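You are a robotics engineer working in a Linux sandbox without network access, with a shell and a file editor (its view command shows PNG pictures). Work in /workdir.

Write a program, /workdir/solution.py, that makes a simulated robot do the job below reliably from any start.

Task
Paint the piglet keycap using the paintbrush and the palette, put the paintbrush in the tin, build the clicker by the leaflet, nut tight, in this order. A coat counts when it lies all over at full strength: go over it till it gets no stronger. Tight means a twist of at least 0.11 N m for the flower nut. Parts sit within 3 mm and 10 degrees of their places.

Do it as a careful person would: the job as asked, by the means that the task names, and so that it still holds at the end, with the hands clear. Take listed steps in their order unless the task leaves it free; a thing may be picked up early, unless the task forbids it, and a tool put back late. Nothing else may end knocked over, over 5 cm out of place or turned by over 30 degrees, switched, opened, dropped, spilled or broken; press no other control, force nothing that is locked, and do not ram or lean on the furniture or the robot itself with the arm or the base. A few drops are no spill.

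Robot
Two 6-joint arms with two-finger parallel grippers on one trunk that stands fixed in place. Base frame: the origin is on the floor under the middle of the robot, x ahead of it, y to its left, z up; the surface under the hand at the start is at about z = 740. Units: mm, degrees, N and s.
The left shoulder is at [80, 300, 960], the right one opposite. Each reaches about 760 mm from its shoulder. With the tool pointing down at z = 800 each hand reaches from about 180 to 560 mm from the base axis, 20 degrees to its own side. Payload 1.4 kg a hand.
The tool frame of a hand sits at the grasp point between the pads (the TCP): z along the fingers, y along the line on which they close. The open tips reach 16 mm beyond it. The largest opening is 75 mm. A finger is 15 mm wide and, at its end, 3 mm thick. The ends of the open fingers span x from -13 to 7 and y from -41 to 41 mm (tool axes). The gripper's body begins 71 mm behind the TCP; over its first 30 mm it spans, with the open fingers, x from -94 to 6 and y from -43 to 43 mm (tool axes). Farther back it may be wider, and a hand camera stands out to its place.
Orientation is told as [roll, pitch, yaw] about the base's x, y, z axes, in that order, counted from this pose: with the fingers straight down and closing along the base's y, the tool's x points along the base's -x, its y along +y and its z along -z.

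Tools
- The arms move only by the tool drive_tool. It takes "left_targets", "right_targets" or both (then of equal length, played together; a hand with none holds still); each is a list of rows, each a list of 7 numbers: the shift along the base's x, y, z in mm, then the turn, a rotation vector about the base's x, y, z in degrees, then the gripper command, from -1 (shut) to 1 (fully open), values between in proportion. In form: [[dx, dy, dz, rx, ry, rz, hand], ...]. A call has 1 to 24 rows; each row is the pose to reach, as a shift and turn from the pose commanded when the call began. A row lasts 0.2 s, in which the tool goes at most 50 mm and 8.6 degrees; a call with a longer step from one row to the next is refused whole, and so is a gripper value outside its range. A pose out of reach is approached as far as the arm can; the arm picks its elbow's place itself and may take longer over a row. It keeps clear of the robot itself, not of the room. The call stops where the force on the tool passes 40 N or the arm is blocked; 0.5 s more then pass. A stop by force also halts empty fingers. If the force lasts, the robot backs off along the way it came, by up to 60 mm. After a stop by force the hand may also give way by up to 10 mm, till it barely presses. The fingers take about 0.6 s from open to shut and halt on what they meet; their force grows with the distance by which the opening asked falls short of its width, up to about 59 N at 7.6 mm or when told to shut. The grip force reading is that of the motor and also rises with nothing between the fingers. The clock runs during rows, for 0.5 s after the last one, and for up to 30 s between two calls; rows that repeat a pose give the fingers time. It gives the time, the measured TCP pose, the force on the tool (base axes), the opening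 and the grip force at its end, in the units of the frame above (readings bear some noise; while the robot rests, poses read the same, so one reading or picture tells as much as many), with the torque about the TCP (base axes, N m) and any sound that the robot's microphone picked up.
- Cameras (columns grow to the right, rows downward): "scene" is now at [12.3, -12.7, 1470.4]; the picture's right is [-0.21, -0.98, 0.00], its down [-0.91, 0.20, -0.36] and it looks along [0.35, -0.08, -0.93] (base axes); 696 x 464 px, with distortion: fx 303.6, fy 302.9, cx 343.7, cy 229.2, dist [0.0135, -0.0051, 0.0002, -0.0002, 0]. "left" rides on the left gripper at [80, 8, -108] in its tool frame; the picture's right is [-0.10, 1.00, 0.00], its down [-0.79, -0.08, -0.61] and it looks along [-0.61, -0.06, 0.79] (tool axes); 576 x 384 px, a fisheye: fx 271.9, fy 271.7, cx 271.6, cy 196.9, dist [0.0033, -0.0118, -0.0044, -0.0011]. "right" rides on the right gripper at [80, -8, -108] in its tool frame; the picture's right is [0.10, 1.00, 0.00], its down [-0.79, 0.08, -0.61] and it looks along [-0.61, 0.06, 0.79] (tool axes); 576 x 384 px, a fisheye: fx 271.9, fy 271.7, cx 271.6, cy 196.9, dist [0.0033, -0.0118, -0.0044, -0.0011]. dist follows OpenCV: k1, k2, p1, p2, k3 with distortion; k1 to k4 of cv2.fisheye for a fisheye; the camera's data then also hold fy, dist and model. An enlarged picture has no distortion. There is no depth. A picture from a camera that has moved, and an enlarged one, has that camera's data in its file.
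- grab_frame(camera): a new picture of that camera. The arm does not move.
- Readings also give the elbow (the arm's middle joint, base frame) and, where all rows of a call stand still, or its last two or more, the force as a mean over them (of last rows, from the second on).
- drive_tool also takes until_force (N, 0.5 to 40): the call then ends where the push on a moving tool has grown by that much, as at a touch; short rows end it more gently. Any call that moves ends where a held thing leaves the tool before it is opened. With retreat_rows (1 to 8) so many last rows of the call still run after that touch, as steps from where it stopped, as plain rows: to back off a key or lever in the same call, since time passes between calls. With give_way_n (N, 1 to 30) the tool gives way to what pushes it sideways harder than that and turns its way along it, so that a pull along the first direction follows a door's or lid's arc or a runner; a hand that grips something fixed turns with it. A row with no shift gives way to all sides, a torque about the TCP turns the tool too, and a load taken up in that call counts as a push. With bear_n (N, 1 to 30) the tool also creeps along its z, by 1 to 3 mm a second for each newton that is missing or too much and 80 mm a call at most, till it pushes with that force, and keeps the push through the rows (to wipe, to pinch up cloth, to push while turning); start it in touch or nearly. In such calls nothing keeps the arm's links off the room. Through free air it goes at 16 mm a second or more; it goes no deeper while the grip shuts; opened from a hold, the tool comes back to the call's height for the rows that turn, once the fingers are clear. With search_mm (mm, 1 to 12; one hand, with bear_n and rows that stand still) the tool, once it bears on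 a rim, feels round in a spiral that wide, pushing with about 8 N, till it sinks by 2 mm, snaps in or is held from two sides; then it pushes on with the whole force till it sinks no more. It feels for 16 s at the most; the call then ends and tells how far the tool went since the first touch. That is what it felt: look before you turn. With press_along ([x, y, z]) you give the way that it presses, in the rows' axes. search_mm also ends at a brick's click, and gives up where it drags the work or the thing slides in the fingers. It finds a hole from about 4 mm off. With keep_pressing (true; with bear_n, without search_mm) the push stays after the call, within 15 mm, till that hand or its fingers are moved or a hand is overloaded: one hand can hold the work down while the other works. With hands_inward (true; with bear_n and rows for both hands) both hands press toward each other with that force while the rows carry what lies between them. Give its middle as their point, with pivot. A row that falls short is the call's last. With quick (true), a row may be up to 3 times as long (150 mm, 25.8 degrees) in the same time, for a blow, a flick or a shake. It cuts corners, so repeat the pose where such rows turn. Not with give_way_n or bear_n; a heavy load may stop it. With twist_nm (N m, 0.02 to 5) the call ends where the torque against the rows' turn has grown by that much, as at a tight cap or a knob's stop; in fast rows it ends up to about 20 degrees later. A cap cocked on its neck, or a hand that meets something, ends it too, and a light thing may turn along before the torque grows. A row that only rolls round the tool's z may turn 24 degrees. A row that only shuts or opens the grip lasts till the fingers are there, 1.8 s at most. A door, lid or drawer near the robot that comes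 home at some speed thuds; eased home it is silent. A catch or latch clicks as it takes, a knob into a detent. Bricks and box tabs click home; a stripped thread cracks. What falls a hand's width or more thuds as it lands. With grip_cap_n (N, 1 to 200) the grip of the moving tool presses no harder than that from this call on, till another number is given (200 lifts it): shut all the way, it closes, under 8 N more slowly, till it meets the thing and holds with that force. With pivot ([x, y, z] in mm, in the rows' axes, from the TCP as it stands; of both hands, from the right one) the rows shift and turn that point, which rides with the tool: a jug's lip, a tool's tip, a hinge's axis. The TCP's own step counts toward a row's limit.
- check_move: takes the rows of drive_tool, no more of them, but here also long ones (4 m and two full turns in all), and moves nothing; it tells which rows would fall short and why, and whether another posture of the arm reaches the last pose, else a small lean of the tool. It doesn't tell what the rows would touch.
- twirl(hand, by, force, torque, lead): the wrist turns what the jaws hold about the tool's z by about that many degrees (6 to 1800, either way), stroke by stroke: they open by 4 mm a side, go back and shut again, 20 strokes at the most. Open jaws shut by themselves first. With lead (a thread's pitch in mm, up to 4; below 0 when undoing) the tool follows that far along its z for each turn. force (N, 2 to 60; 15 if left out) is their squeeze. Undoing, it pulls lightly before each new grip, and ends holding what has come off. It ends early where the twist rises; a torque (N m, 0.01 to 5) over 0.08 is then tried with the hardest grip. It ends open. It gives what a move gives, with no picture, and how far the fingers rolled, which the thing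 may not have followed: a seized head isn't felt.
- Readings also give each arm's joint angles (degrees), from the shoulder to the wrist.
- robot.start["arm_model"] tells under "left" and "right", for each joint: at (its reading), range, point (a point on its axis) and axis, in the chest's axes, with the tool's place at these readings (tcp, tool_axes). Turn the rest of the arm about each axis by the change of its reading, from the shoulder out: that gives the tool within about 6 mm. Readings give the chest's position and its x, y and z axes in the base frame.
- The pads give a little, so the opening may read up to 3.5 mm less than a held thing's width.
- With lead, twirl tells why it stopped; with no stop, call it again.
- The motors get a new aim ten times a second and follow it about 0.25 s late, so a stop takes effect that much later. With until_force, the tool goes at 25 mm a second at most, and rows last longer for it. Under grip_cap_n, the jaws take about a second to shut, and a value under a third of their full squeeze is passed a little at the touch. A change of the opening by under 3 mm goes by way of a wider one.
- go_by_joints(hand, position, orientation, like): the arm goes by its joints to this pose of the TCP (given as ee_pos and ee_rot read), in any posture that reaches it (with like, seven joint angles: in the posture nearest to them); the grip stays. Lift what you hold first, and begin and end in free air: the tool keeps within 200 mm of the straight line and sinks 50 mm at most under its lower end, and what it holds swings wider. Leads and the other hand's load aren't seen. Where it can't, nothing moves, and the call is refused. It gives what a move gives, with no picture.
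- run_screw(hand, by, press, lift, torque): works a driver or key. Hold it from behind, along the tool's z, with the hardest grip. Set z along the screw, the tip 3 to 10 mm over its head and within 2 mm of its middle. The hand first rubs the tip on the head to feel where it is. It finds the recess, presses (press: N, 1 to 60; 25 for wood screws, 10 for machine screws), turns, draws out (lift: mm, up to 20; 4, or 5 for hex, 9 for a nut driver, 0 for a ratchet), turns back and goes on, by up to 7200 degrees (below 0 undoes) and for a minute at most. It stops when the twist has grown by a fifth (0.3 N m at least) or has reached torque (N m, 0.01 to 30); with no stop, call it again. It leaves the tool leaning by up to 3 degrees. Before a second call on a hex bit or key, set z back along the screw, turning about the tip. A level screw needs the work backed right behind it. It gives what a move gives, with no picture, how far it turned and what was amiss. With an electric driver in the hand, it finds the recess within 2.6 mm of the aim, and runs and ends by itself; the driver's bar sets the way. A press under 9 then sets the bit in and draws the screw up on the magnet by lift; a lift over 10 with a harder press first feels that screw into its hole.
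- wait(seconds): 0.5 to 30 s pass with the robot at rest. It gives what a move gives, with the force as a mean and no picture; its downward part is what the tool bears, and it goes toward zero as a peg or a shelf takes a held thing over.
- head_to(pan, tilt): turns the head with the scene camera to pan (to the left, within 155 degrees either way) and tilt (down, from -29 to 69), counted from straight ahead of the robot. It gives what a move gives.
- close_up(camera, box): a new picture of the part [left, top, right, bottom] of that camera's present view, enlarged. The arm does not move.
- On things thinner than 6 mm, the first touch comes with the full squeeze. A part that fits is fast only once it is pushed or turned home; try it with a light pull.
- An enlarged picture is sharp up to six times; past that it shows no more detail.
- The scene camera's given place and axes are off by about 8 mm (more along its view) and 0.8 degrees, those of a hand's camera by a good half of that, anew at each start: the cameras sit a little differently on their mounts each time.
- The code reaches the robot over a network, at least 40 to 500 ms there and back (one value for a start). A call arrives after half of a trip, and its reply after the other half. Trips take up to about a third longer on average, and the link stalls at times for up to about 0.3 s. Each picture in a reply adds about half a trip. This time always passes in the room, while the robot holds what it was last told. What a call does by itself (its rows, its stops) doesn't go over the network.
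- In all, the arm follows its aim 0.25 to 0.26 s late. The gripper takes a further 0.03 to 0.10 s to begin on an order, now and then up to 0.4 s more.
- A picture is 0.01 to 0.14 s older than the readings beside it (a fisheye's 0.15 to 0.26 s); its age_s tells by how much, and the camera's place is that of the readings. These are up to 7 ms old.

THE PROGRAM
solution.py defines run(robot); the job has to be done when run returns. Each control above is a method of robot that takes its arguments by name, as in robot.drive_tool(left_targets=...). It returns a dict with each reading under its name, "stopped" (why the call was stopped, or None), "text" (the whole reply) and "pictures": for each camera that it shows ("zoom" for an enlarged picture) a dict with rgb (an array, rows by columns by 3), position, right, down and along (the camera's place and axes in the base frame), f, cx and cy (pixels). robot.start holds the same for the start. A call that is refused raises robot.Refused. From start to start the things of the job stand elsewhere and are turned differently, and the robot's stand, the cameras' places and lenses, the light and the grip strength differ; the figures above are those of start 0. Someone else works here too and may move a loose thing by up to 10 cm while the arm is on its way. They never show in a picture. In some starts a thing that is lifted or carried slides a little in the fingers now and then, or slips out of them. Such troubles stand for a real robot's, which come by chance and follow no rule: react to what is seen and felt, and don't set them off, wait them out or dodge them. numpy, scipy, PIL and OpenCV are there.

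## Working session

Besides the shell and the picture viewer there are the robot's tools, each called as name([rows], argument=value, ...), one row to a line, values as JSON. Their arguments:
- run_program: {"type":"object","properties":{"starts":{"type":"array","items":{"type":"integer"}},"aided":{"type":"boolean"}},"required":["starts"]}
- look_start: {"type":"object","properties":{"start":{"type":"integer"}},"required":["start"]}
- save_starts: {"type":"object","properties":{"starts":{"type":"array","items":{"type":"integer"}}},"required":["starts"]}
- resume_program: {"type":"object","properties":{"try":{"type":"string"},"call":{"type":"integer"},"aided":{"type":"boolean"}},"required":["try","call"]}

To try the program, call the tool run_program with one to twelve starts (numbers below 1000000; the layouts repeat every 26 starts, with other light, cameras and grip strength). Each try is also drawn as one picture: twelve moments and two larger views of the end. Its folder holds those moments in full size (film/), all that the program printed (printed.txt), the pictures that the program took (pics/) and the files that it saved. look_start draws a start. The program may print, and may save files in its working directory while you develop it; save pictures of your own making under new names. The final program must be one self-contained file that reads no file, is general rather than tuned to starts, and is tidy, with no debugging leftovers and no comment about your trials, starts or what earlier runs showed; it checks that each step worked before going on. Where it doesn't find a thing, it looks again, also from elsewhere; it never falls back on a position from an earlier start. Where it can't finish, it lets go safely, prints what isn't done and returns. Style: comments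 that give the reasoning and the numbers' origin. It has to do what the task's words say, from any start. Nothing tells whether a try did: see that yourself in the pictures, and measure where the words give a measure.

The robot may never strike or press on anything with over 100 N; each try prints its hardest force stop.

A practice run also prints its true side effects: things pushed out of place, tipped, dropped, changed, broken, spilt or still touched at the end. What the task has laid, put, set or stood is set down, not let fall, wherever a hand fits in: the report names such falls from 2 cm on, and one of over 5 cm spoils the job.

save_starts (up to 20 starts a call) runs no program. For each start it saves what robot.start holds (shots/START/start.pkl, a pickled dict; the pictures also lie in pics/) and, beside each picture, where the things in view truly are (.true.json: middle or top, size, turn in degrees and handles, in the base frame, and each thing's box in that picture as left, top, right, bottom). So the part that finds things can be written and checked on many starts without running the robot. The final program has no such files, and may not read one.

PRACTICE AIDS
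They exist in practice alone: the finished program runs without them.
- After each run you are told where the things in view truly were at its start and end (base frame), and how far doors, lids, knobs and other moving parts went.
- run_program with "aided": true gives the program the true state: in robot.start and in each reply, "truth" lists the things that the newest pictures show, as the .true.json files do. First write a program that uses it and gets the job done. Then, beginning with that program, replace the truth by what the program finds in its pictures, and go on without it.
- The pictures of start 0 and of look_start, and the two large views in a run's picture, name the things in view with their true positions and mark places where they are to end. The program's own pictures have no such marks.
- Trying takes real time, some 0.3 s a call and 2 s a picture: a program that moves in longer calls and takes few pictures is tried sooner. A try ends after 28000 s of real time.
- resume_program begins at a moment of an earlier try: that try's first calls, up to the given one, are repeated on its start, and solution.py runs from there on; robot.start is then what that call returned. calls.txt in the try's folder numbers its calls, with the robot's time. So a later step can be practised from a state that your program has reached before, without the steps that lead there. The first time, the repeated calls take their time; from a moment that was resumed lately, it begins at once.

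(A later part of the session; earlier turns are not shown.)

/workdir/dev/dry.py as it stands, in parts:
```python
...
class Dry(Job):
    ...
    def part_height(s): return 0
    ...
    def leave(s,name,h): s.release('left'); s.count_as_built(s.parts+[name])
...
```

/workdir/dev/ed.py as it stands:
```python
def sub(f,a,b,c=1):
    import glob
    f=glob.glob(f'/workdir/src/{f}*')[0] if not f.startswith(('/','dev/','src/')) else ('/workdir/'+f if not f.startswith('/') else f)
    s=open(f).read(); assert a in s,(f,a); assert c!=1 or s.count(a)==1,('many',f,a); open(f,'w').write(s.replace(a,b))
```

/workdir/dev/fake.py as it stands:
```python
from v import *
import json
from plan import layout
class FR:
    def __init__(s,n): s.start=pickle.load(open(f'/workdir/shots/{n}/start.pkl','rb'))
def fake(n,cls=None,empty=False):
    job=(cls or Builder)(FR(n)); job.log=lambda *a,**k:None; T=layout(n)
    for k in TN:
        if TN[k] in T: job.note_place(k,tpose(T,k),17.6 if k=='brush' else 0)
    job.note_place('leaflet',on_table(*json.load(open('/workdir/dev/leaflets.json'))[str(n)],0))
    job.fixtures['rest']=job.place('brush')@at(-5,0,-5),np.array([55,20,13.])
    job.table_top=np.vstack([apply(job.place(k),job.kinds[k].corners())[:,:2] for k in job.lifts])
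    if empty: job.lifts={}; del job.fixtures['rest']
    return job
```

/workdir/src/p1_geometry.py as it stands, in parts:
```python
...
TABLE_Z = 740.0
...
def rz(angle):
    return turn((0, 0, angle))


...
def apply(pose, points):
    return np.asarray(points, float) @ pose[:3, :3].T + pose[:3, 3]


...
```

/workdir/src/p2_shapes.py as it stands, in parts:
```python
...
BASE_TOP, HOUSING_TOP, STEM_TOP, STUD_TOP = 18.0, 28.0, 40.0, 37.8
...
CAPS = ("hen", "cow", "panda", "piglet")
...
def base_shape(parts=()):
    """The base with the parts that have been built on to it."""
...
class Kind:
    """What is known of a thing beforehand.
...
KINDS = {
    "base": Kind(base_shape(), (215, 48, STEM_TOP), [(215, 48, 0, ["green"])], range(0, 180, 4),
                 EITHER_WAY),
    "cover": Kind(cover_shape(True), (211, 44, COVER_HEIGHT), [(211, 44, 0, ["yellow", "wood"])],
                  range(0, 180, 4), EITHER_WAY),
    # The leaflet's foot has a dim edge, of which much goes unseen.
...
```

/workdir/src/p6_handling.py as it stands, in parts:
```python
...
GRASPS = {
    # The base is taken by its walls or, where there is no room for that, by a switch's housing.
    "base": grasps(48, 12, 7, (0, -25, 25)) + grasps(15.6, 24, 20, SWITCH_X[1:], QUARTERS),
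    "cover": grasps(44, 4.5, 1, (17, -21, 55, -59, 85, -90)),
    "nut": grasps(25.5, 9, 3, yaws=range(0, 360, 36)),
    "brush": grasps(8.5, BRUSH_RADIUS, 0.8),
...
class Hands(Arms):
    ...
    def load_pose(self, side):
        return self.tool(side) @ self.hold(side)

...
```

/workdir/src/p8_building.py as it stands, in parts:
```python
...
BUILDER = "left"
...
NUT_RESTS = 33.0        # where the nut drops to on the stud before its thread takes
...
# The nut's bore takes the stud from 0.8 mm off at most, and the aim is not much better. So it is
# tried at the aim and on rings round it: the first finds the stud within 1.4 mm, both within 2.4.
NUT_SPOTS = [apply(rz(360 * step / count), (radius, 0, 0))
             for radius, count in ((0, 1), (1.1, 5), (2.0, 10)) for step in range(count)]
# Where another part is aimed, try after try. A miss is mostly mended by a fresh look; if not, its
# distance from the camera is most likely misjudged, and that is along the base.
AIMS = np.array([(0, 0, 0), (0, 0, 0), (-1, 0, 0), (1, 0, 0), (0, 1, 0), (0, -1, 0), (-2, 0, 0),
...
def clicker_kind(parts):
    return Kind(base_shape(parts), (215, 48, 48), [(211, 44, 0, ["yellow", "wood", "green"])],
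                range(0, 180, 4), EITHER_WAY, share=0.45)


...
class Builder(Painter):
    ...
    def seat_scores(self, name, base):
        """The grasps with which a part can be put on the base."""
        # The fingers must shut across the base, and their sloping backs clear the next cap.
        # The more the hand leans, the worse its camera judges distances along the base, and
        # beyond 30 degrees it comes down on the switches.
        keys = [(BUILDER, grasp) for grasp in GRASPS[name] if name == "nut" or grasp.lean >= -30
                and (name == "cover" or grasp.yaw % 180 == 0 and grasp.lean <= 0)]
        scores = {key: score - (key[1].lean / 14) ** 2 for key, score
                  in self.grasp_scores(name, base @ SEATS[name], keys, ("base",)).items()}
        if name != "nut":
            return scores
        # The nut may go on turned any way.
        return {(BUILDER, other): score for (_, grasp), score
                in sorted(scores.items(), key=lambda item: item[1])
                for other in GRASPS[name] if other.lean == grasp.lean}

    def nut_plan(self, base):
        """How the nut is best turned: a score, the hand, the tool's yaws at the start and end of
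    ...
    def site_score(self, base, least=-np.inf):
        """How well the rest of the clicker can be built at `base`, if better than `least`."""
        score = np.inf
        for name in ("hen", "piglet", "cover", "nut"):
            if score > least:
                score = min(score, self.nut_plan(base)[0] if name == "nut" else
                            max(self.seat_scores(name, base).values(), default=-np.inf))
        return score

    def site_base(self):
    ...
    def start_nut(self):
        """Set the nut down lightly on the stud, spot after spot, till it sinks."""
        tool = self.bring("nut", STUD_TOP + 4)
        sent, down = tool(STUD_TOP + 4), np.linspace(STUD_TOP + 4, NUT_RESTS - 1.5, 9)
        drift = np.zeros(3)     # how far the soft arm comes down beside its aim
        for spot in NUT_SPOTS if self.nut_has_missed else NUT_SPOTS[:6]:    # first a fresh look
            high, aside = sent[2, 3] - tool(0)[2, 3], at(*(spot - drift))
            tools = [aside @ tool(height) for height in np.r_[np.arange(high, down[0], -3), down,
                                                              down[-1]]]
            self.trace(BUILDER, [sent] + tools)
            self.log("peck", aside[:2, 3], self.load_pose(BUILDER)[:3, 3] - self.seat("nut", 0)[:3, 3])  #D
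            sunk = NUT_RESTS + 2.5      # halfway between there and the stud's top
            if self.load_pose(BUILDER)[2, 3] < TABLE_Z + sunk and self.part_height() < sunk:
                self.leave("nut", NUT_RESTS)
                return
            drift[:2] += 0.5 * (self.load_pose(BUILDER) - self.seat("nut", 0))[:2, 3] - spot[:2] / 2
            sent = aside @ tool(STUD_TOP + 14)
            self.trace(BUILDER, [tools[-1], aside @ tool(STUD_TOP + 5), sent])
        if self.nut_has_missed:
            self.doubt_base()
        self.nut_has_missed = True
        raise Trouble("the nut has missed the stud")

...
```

View /workdir/view/a.png

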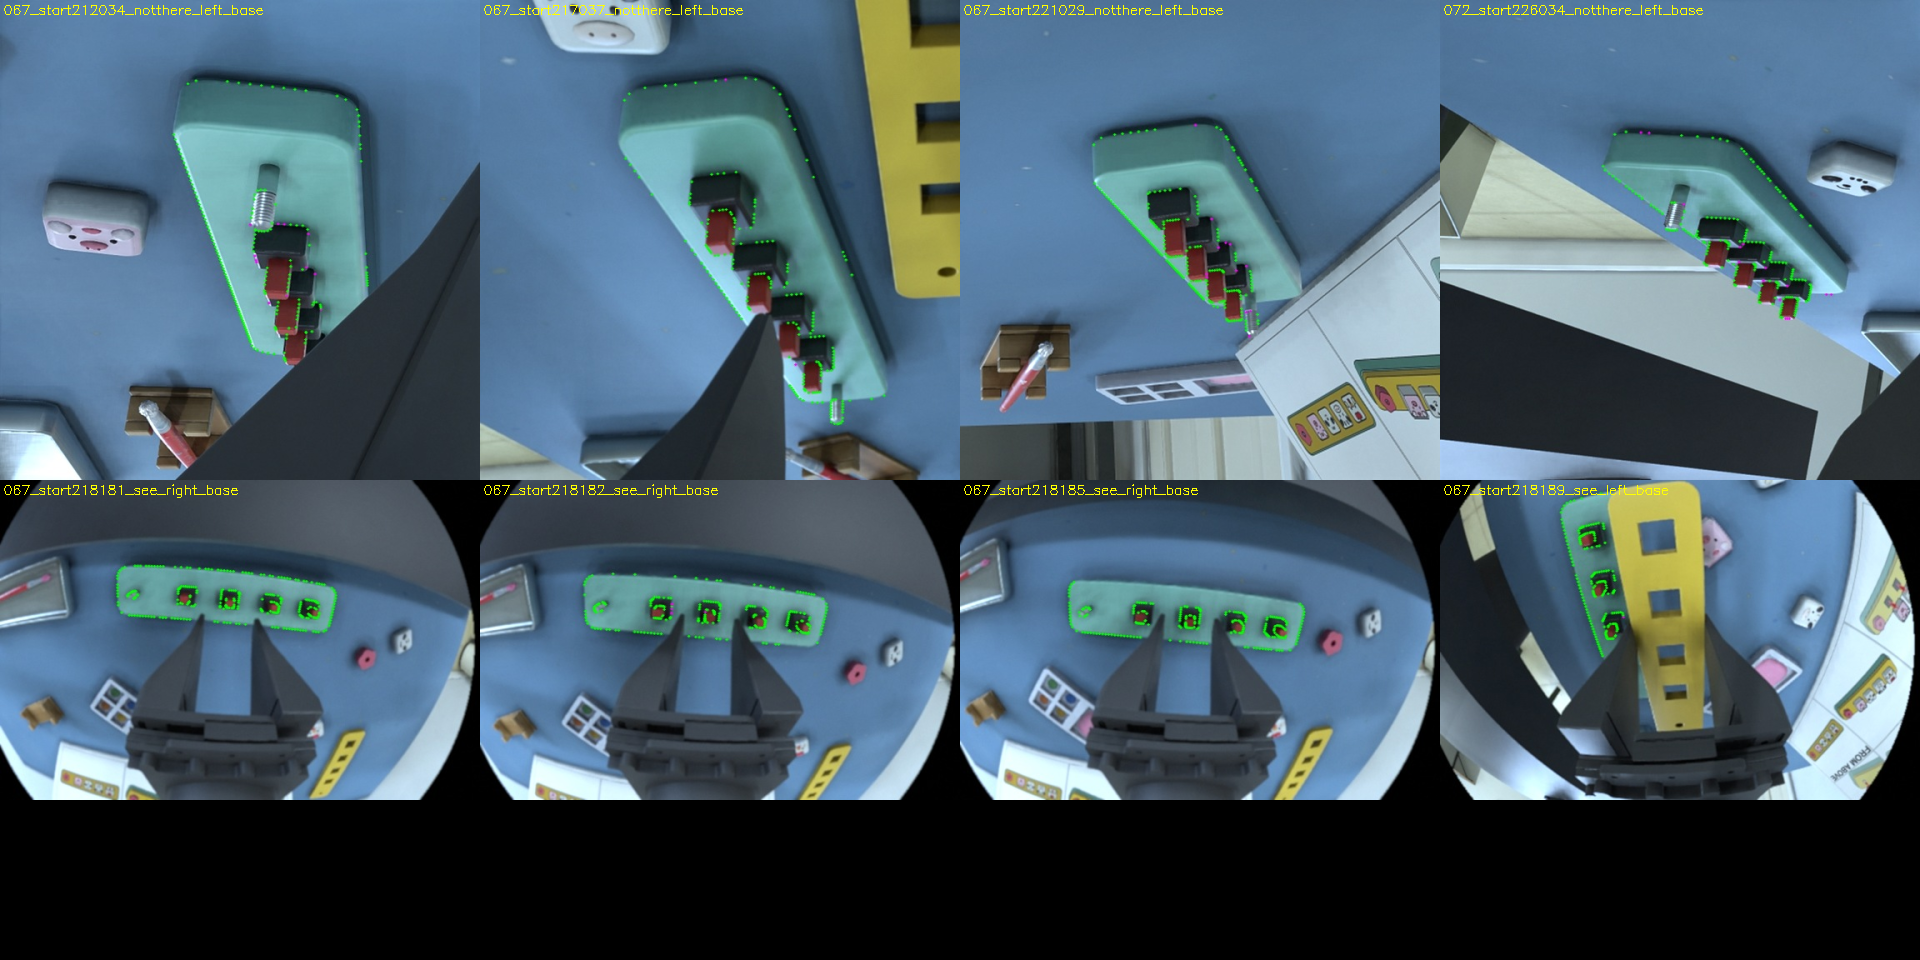

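```bash
cd /workdir; cat runs/0[5-7]*/log.txt | grep -E 'candidate (scene|left|right) base' | sed 's/.*candidate //; s/\[[^]]*\]//' | awk '$4<0.6 {print $1,$4}' | sort | uniq -c | tr '\n' ';'; cd dev; cat > edit27.py <<'EOF'
from ed import sub
sub('p2','''    "base": Kind(base_shape(), (215, 48, STEM_TOP), [(215, 48, 0, ["green"])], range(0, 180, 4),
                 EITHER_WAY),
''','''    # In shade half of the base's outline goes unseen; a misplaced one meets a third at most.
    "base": Kind(base_shape(), (215, 48, STEM_TOP), [(215, 48, 0, ["green"])], range(0, 180, 4),
                 EITHER_WAY, share=0.4),
''')
sub('p8','EITHER_WAY, share=0.45)','EITHER_WAY, share=KINDS["base"].share)')
sub('p8','''        # The fingers must shut across the base, and their sloping backs clear the next cap.
        # The more the hand leans, the worse its camera judges distances along the base, and
        # beyond 30 degrees it comes down on the switches.
        keys = [(BUILDER, grasp) for grasp in GRASPS[name] if name == "nut" or grasp.lean >= -30
                and (name == "cover" or grasp.yaw % 180 == 0 and grasp.lean <= 0)]
''','''        # The more the hand leans back, the worse its camera judges distances along the base, and
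        # beyond 30 degrees it comes down on the switches. Leaning the other way, the nut hides
        # the stud, and the fingers' sloping backs meet the next cap. They shut across the base.
        keys = [(BUILDER, grasp) for grasp in GRASPS[name]
                if -30 <= grasp.lean <= (30 if name == "cover" else 0)
                and (name not in CAPS or grasp.yaw % 180 == 0)]
''')
sub('p8','''        for name in ("hen", "piglet", "cover", "nut"):
            if score > least:
                score = min(score, self.nut_plan(base)[0] if name == "nut" else
                            max(self.seat_scores(name, base).values(), default=-np.inf))
        return score
''','''        for name in ("hen", "piglet", "cover", "nut"):
            if score > least:
                score = min(score, max(self.seat_scores(name, base).values(), default=-np.inf))
        return min(score, self.nut_plan(base)[0]) if score > least else score
''')
sub('p8','''# tried at the aim and on rings round it: the first finds the stud within 1.4 mm, both within 2.4.
NUT_SPOTS = [apply(rz(360 * step / count), (radius, 0, 0))
             for radius, count in ((0, 1), (1.1, 5), (2.0, 10)) for step in range(count)]
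''','''# tried at the aim and on rings round it: the first finds the stud within 1.4 mm, both within 2.4.
# Before these comes a spot well aside, to feel how high the stud's top is.
NUT_SPOTS = [apply(rz(360 * step / count), (radius, 0, 0))
             for radius, count in ((3.5, 1), (0, 1), (1.1, 5), (2.0, 10)) for step in range(count)]
''')
sub('p8','''np.linspace(STUD_TOP + 4, NUT_RESTS - 1.5, 9)
        drift = np.zeros(3)     # how far the soft arm comes down beside its aim
        for spot in NUT_SPOTS if self.nut_has_missed else NUT_SPOTS[:6]:    # first a fresh look
''','''np.linspace(STUD_TOP + 4, NUT_RESTS - 3, 10)
        drift = np.zeros(3)     # how far the soft arm comes down beside its aim
        tops = []               # the heights at which it has stood on the stud's top
        for spot in NUT_SPOTS if self.nut_has_missed else NUT_SPOTS[:7]:    # first a fresh look
''')
sub('p8','''            sunk = NUT_RESTS + 2.5      # halfway between there and the stud's top
            if self.load_pose(BUILDER)[2, 3] < TABLE_Z + sunk and self.part_height() < sunk:
                self.leave("nut", NUT_RESTS)
                return
''','''            # Heights may be 2 mm out, but all alike. Let go of too soon, the nut would topple.
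            sunk = np.median(tops or [-np.inf]) - (STUD_TOP - NUT_RESTS) / 2
            tops.append(self.load_pose(BUILDER)[2, 3] - TABLE_Z)
            if tops[-1] < sunk and self.part_height() < sunk:
                self.leave("nut", NUT_RESTS)
                return
''')
EOF
PYTHONPATH=.:$PYTHONPATH python3 edit27.py; awk 'length>100 && !/#D/ {print FILENAME": "FNR": "length}' ../src/p*; cat u28.py; cat dry.py | head -80
```

```text
      1 left 0.05;      2 left 0.10;      1 left 0.11;      1 left 0.12;      1 left 0.15;      1 left 0.18;      1 left 0.23;      2 left 0.24;      1 left 0.29;      1 left 0.31;      1 left 0.39;      1 left 0.48;      1 left 0.51;      1 left 0.53;      2 left 0.55;      2 left 0.58;      1 left 0.59;      1 right 0.47;from dry import *
import dry as D
class Dry2(Dry):
    def count_as_built(s,p): s.notes.append(f"{p[-1][:3]}{s.grasps[BUILDER].lean:.0f}"); Dry.count_as_built(s,p)
    def log(s,*a,**k):
        if a[0]=='relay' and a[1]!='piglet': s.notes.append(f'R-{a[1][:3]}')
        if a[0]=='site': s.notes.append(f'site {a[1]:.0f}>{a[2]:.0f} {None if a[3] is None else a[3][[0,1,5]].round()}')
D.Dry=Dry2
if __name__=='__main__':
    from multiprocessing import Pool
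    def one(n): D.dry(n)
    with Pool(2) as p: p.map(one,[int(a) for a in sys.argv[1:]] or range(26),1)
from fake import *
import copy,traceback
class Rob(FR):
    class Refused(Exception): pass
    def __init__(s,n):
        FR.__init__(s,n); s.r={k:v for k,v in s.start.items() if k!='pictures'}; s.calls=0; s.rows=0; s.job=None; s.want=0; s.turned=0
    def drive_tool(s,**k):
        s.calls+=1; s.r=dict(s.r); s.r['text']='snap'; s.r['stopped']=None
        for side in SIDE:
            rows=k.get(side+'_targets')
            if rows is None: continue
            R=np.array(rows); s.rows+=len(R)
            if len(R)>24: raise Exception('too many rows')
            P=s.job.read(side); prev=P
            for row in R:
                Q=turn(row[3:6])@P; Q[:3,3]=P[:3,3]+row[:3]; d=shift_between(prev,Q); prev=Q
                if norm(d[:3])>50 or norm(d[3:])>8.6: raise Exception(f'long row {d}')
            M=(Q@inv(DOWN)); s.r[side+'_ee_pos']=Q[:3,3].copy()
            s.r[side+'_ee_rot']=np.degrees([np.arctan2(M[2,1],M[2,2]),-np.arcsin(M[2,0]),np.arctan2(M[1,0],M[0,0])])
            w=(R[-1,6]+1)*37.5
            if w>0: s.r[side+'_grip_width']=w
            elif s.r[side+'_grip_width']>s.want-.7 and side not in s.job.loads and not norm(R[:,:6]).any(): s.r[side+'_grip_width']=s.want-.7
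            s.r[side+'_ft_torque']=[0,0,0]
            if 'twist_nm' in k:
                s.turned+=1; s.r[side+'_ft_torque']=[0,0,.4*(s.turned>2)]
        return s.r
    def head_to(s,**k): return s.r
class Dry(Job):
    def log(s,*a,**k):
        if a[0] in SHOW: s.notes.append(' '.join(f'{x:.0f}' if isinstance(x,float) else str(np.round(x).astype(int).tolist()) if isinstance(x,np.ndarray) else str(x) for x in a))
        if a[0]=='route' and a[-1] is not None and a[-1]<0: s.notes.append(f'route {a[1]} {a[-1]:.0f}')
    def survey(s):
        s.table_top=s.find_table(s.lenses['scene'])
        for side in SIDE:
            s.openings[side]=69; s.move(side,parked(side))
    def look_at(s,*a): return True
    def look_for(s,*a,**k): return []
    def look_in_hand(s,*a): return True
    def find_fingers(s,*a): return True
    def grip(s,side,name,grasp): s.robot.want=grasp.width; s.log('grip',side[0],name,tuple(grasp)[3:],float(s.grasp_scores(name,s.place(name),[(side,grasp)]).get((side,grasp),-99))); Job.grip(s,side,name,grasp)
    def tints(s): return np.full((2,4),0. if s.bare_tint is None else .2)
    def find_tuft(s): return np.array([0.,0])
    def look_at_brush(s,*a): return True
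    def aim_at_stud(s): pass
    def scrub(s,x,y,lag=6):
        l={k:v.copy() for k,v in s.leads.items()}; Job.scrub(s,x,y); s.leads=l; return 0
    def brush_is_in_tin(s): return True
    def part_height(s): return 0
    def turn_nut(s,*a):
        s.robot.want=25.5; Job.turn_nut(s,*a); return s.robot.turned>2, 5 if s.robot.turned>2 else a[2]-a[3]
    def find_part(s,side,name,guess): return s.seat('nut',27) if s.robot.turned else guess if name!='nut' else s.seat('nut',33)
    def leave(s,name,h): s.release('left'); s.count_as_built(s.parts+[name])
SHOW=set(os.environ.get('SHOW','site,relay,TROUBLE').split(','))
def dry(n):
    r=Rob(n); job=Dry(r); r.job=job; job.notes=[]; f=fake(n)
    for k in f.lifts: job.note_place(k,f.place(k),f.lifts[k])
    if 'nut' not in f.lifts: job.note_place('nut',on_table(300,330,0))
    job.fixtures=f.fixtures; job.fixtures['wall']=job.place('leaflet')@at(300,0,0),np.array([100,900,900]); t=time.time(); ok=True
    for task,step in job.steps():
        try:
            for i in range(3):
                try: step(); break
                except Trouble as e:
                    job.notes.append(f'TROUBLE {task}: {e}')
                    if i==2: raise
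        except Trouble as e: ok=False; break
        except Exception: job.notes.append(traceback.format_exc()[-900:]); ok=False; break
    print(n,'OK' if ok else 'BAD',r.calls,r.rows,f'{time.time()-t:.0f}s',' | '.join(job.notes),flush=True)
    return job
if __name__=='__main__':
    from multiprocessing import Pool
    def one(n): dry(n)
    with Pool(2) as p: p.map(one,[int(a) for a in sys.argv[1:]] or range(26),1)
```

```bash
cd /workdir; ls; ls src dev | head -150; wc -l src/*
```

```text
dev
pics
runs
shots
solution.py
src
src_bak_0010
src_bak_0130
src_bak_0320
src_bak_0430
src_bak_0440
src_bak_0500
src_bak_0700
src_old1
start0
view
dev:
build.py
caps.pkl
d.py
dry.py
e1.py
e2.py
e3.py
e4.py
e5.py
e6.py
ed.py
edit1.py
edit10.py
edit11.py
edit12.py
edit13.py
edit14.py
edit15.py
edit16.py
edit17.py
edit18.py
edit19.py
edit2.py
edit20.py
edit21.py
edit22.py
edit23.py
edit24.py
edit25.py
edit26.py
edit27.py
edit3.py
edit4.py
edit5.py
edit6.py
edit7.py
edit8.py
edit9.py
fake.py
final_v1.py
final_v2.py
fit0.py
l.sh
leaflets.json
lib.py
low.py
low2.py
maps.py
plan.py
raw.py
sheet.py
shim.py
t1.py
t2.py
t3.py
t4.py
t5.py
t6.py
t7.py
tab.py
u1.py
u10.py
u11.py
u12.py
u13.py
u14.py
u15.py
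u16.py
u17.py
u18.py
u19.py
u2.py
u20.py
u21.py
u22.py
u23.py
u24.py
u25.py
u26.py
u27.py
u28.py
u3.py
u30.py
u31.py
u32.py
u33.py
u34.py
u35.py
u36.py
u37.py
u38.py
u39.py
u4.py
u40.py
u41.py
u5.py
u6.py
u7.py
u8.py
u9.py
v.py
w0.py
w1.py
w2.py
w3.py
w4.py
walls.py
x1.py
x10.py
x10b.py
x11.py
x11b.py
x12.py
x12b.py
x13.py
x13b.py
x14.py
x14b.py
x15.py
x15b.py
x16.py
x16b.py
x17.py
x17b.py
x18.py
x18b.py
x19.py
x19b.py
x2.py
x20.py
x20b.py
x21.py
x21b.py
x22.py
x23.py
x24.py
x25.py
x26.py
x27.py
x28.py
x29.py
x3.py
x30.py
x31.py
x3b.py
x4.py
x40.py
x41.py
x42.py
     8 src/header.txt
   145 src/p1_geometry.py
   326 src/p2_shapes.py
   256 src/p3_vision.py
   277 src/p4_senses.py
   259 src/p5_motion.py
   436 src/p6_handling.py
   256 src/p7_painting.py
   352 src/p8_building.py
    77 src/p9_job.py
  2392 total
```

```bash
cd /workdir; cat dev/dry.py; cat dev/u28.py; cat dev/edit27.py
```

```text
from fake import *
import copy,traceback
class Rob(FR):
    class Refused(Exception): pass
    def __init__(s,n):
        FR.__init__(s,n); s.r={k:v for k,v in s.start.items() if k!='pictures'}; s.calls=0; s.rows=0; s.job=None; s.want=0; s.turned=0
    def drive_tool(s,**k):
        s.calls+=1; s.r=dict(s.r); s.r['text']='snap'; s.r['stopped']=None
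        for side in SIDE:
            rows=k.get(side+'_targets')
            if rows is None: continue
            R=np.array(rows); s.rows+=len(R)
            if len(R)>24: raise Exception('too many rows')
            P=s.job.read(side); prev=P
            for row in R:
                Q=turn(row[3:6])@P; Q[:3,3]=P[:3,3]+row[:3]; d=shift_between(prev,Q); prev=Q
                if norm(d[:3])>50 or norm(d[3:])>8.6: raise Exception(f'long row {d}')
            M=(Q@inv(DOWN)); s.r[side+'_ee_pos']=Q[:3,3].copy()
            s.r[side+'_ee_rot']=np.degrees([np.arctan2(M[2,1],M[2,2]),-np.arcsin(M[2,0]),np.arctan2(M[1,0],M[0,0])])
            w=(R[-1,6]+1)*37.5
            if w>0: s.r[side+'_grip_width']=w
            elif s.r[side+'_grip_width']>s.want-.7 and side not in s.job.loads and not norm(R[:,:6]).any(): s.r[side+'_grip_width']=s.want-.7
            s.r[side+'_ft_torque']=[0,0,0]
            if 'twist_nm' in k:
                s.turned+=1; s.r[side+'_ft_torque']=[0,0,.4*(s.turned>2)]
        return s.r
    def head_to(s,**k): return s.r
class Dry(Job):
    def log(s,*a,**k):
        if a[0] in SHOW: s.notes.append(' '.join(f'{x:.0f}' if isinstance(x,float) else str(np.round(x).astype(int).tolist()) if isinstance(x,np.ndarray) else str(x) for x in a))
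        if a[0]=='route' and a[-1] is not None and a[-1]<0: s.notes.append(f'route {a[1]} {a[-1]:.0f}')
    def survey(s):
        s.table_top=s.find_table(s.lenses['scene'])
        for side in SIDE:
            s.openings[side]=69; s.move(side,parked(side))
    def look_at(s,*a): return True
    def look_for(s,*a,**k): return []
    def look_in_hand(s,*a): return True
    def find_fingers(s,*a): return True
    def grip(s,side,name,grasp): s.robot.want=grasp.width; s.log('grip',side[0],name,tuple(grasp)[3:],float(s.grasp_scores(name,s.place(name),[(side,grasp)]).get((side,grasp),-99))); Job.grip(s,side,name,grasp)
    def tints(s): return np.full((2,4),0. if s.bare_tint is None else .2)
    def find_tuft(s): return np.array([0.,0])
    def look_at_brush(s,*a): return True
    def aim_at_stud(s): pass
    def scrub(s,x,y,lag=6):
        l={k:v.copy() for k,v in s.leads.items()}; Job.scrub(s,x,y); s.leads=l; return 0
    def brush_is_in_tin(s): return True
    def part_height(s): return 0
    def turn_nut(s,*a):
        s.robot.want=25.5; Job.turn_nut(s,*a); return s.robot.turned>2, 5 if s.robot.turned>2 else a[2]-a[3]
    def find_part(s,side,name,guess): return s.seat('nut',27) if s.robot.turned else guess if name!='nut' else s.seat('nut',33)
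    def leave(s,name,h): s.release('left'); s.count_as_built(s.parts+[name])
SHOW=set(os.environ.get('SHOW','site,relay,TROUBLE').split(','))
def dry(n):
    r=Rob(n); job=Dry(r); r.job=job; job.notes=[]; f=fake(n)
    for k in f.lifts: job.note_place(k,f.place(k),f.lifts[k])
    if 'nut' not in f.lifts: job.note_place('nut',on_table(300,330,0))
    job.fixtures=f.fixtures; job.fixtures['wall']=job.place('leaflet')@at(300,0,0),np.array([100,900,900]); t=time.time(); ok=True
    for task,step in job.steps():
        try:
            for i in range(3):
                try: step(); break
                except Trouble as e:
                    job.notes.append(f'TROUBLE {task}: {e}')
                    if i==2: raise
        except Trouble as e: ok=False; break
        except Exception: job.notes.append(traceback.format_exc()[-900:]); ok=False; break
    print(n,'OK' if ok else 'BAD',r.calls,r.rows,f'{time.time()-t:.0f}s',' | '.join(job.notes),flush=True)
    return job
if __name__=='__main__':
    from multiprocessing import Pool
    def one(n): dry(n)
    with Pool(2) as p: p.map(one,[int(a) for a in sys.argv[1:]] or range(26),1)
from dry import *
import dry as D
class Dry2(Dry):
    def count_as_built(s,p): s.notes.append(f"{p[-1][:3]}{s.grasps[BUILDER].lean:.0f}"); Dry.count_as_built(s,p)
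    def log(s,*a,**k):
        if a[0]=='relay' and a[1]!='piglet': s.notes.append(f'R-{a[1][:3]}')
        if a[0]=='site': s.notes.append(f'site {a[1]:.0f}>{a[2]:.0f} {None if a[3] is None else a[3][[0,1,5]].round()}')
D.Dry=Dry2
if __name__=='__main__':
    from multiprocessing import Pool
    def one(n): D.dry(n)
    with Pool(2) as p: p.map(one,[int(a) for a in sys.argv[1:]] or range(26),1)
from ed import sub
sub('p2','''    "base": Kind(base_shape(), (215, 48, STEM_TOP), [(215, 48, 0, ["green"])], range(0, 180, 4),
                 EITHER_WAY),
''','''    # In shade half of the base's outline goes unseen; a misplaced one meets a third at most.
    "base": Kind(base_shape(), (215, 48, STEM_TOP), [(215, 48, 0, ["green"])], range(0, 180, 4),
                 EITHER_WAY, share=0.4),
''')
sub('p8','EITHER_WAY, share=0.45)','EITHER_WAY, share=KINDS["base"].share)')
sub('p8','''        # The fingers must shut across the base, and their sloping backs clear the next cap.
        # The more the hand leans, the worse its camera judges distances along the base, and
        # beyond 30 degrees it comes down on the switches.
        keys = [(BUILDER, grasp) for grasp in GRASPS[name] if name == "nut" or grasp.lean >= -30
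                and (name == "cover" or grasp.yaw % 180 == 0 and grasp.lean <= 0)]
''','''        # The more the hand leans back, the worse its camera judges distances along the base, and
        # beyond 30 degrees it comes down on the switches. Leaning the other way, the nut hides
        # the stud, and the fingers' sloping backs meet the next cap. They shut across the base.
        keys = [(BUILDER, grasp) for grasp in GRASPS[name]
                if -30 <= grasp.lean <= (30 if name == "cover" else 0)
                and (name not in CAPS or grasp.yaw % 180 == 0)]
''')
sub('p8','''        for name in ("hen", "piglet", "cover", "nut"):
            if score > least:
                score = min(score, self.nut_plan(base)[0] if name == "nut" else
                            max(self.seat_scores(name, base).values(), default=-np.inf))
        return score
''','''        for name in ("hen", "piglet", "cover", "nut"):
            if score > least:
                score = min(score, max(self.seat_scores(name, base).values(), default=-np.inf))
        return min(score, self.nut_plan(base)[0]) if score > least else score
''')
sub('p8','''# tried at the aim and on rings round it: the first finds the stud within 1.4 mm, both within 2.4.
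NUT_SPOTS = [apply(rz(360 * step / count), (radius, 0, 0))
             for radius, count in ((0, 1), (1.1, 5), (2.0, 10)) for step in range(count)]
''','''# tried at the aim and on rings round it: the first finds the stud within 1.4 mm, both within 2.4.
# Before these comes a spot well aside, to feel how high the stud's top is.
NUT_SPOTS = [apply(rz(360 * step / count), (radius, 0, 0))
             for radius, count in ((3.5, 1), (0, 1), (1.1, 5), (2.0, 10)) for step in range(count)]
''')
sub('p8','''np.linspace(STUD_TOP + 4, NUT_RESTS - 1.5, 9)
        drift = np.zeros(3)     # how far the soft arm comes down beside its aim
        for spot in NUT_SPOTS if self.nut_has_missed else NUT_SPOTS[:6]:    # first a fresh look
''','''np.linspace(STUD_TOP + 4, NUT_RESTS - 3, 10)
        drift = np.zeros(3)     # how far the soft arm comes down beside its aim
        tops = []               # the heights at which it has stood on the stud's top
        for spot in NUT_SPOTS if self.nut_has_missed else NUT_SPOTS[:7]:    # first a fresh look
''')
sub('p8','''            sunk = NUT_RESTS + 2.5      # halfway between there and the stud's top
            if self.load_pose(BUILDER)[2, 3] < TABLE_Z + sunk and self.part_height() < sunk:
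                self.leave("nut", NUT_RESTS)
                return
''','''            # Heights may be 2 mm out, but all alike. Let go of too soon, the nut would topple.
            sunk = np.median(tops or [-np.inf]) - (STUD_TOP - NUT_RESTS) / 2
            tops.append(self.load_pose(BUILDER)[2, 3] - TABLE_Z)
            if tops[-1] < sunk and self.part_height() < sunk:
                self.leave("nut", NUT_RESTS)
                return
''')
```

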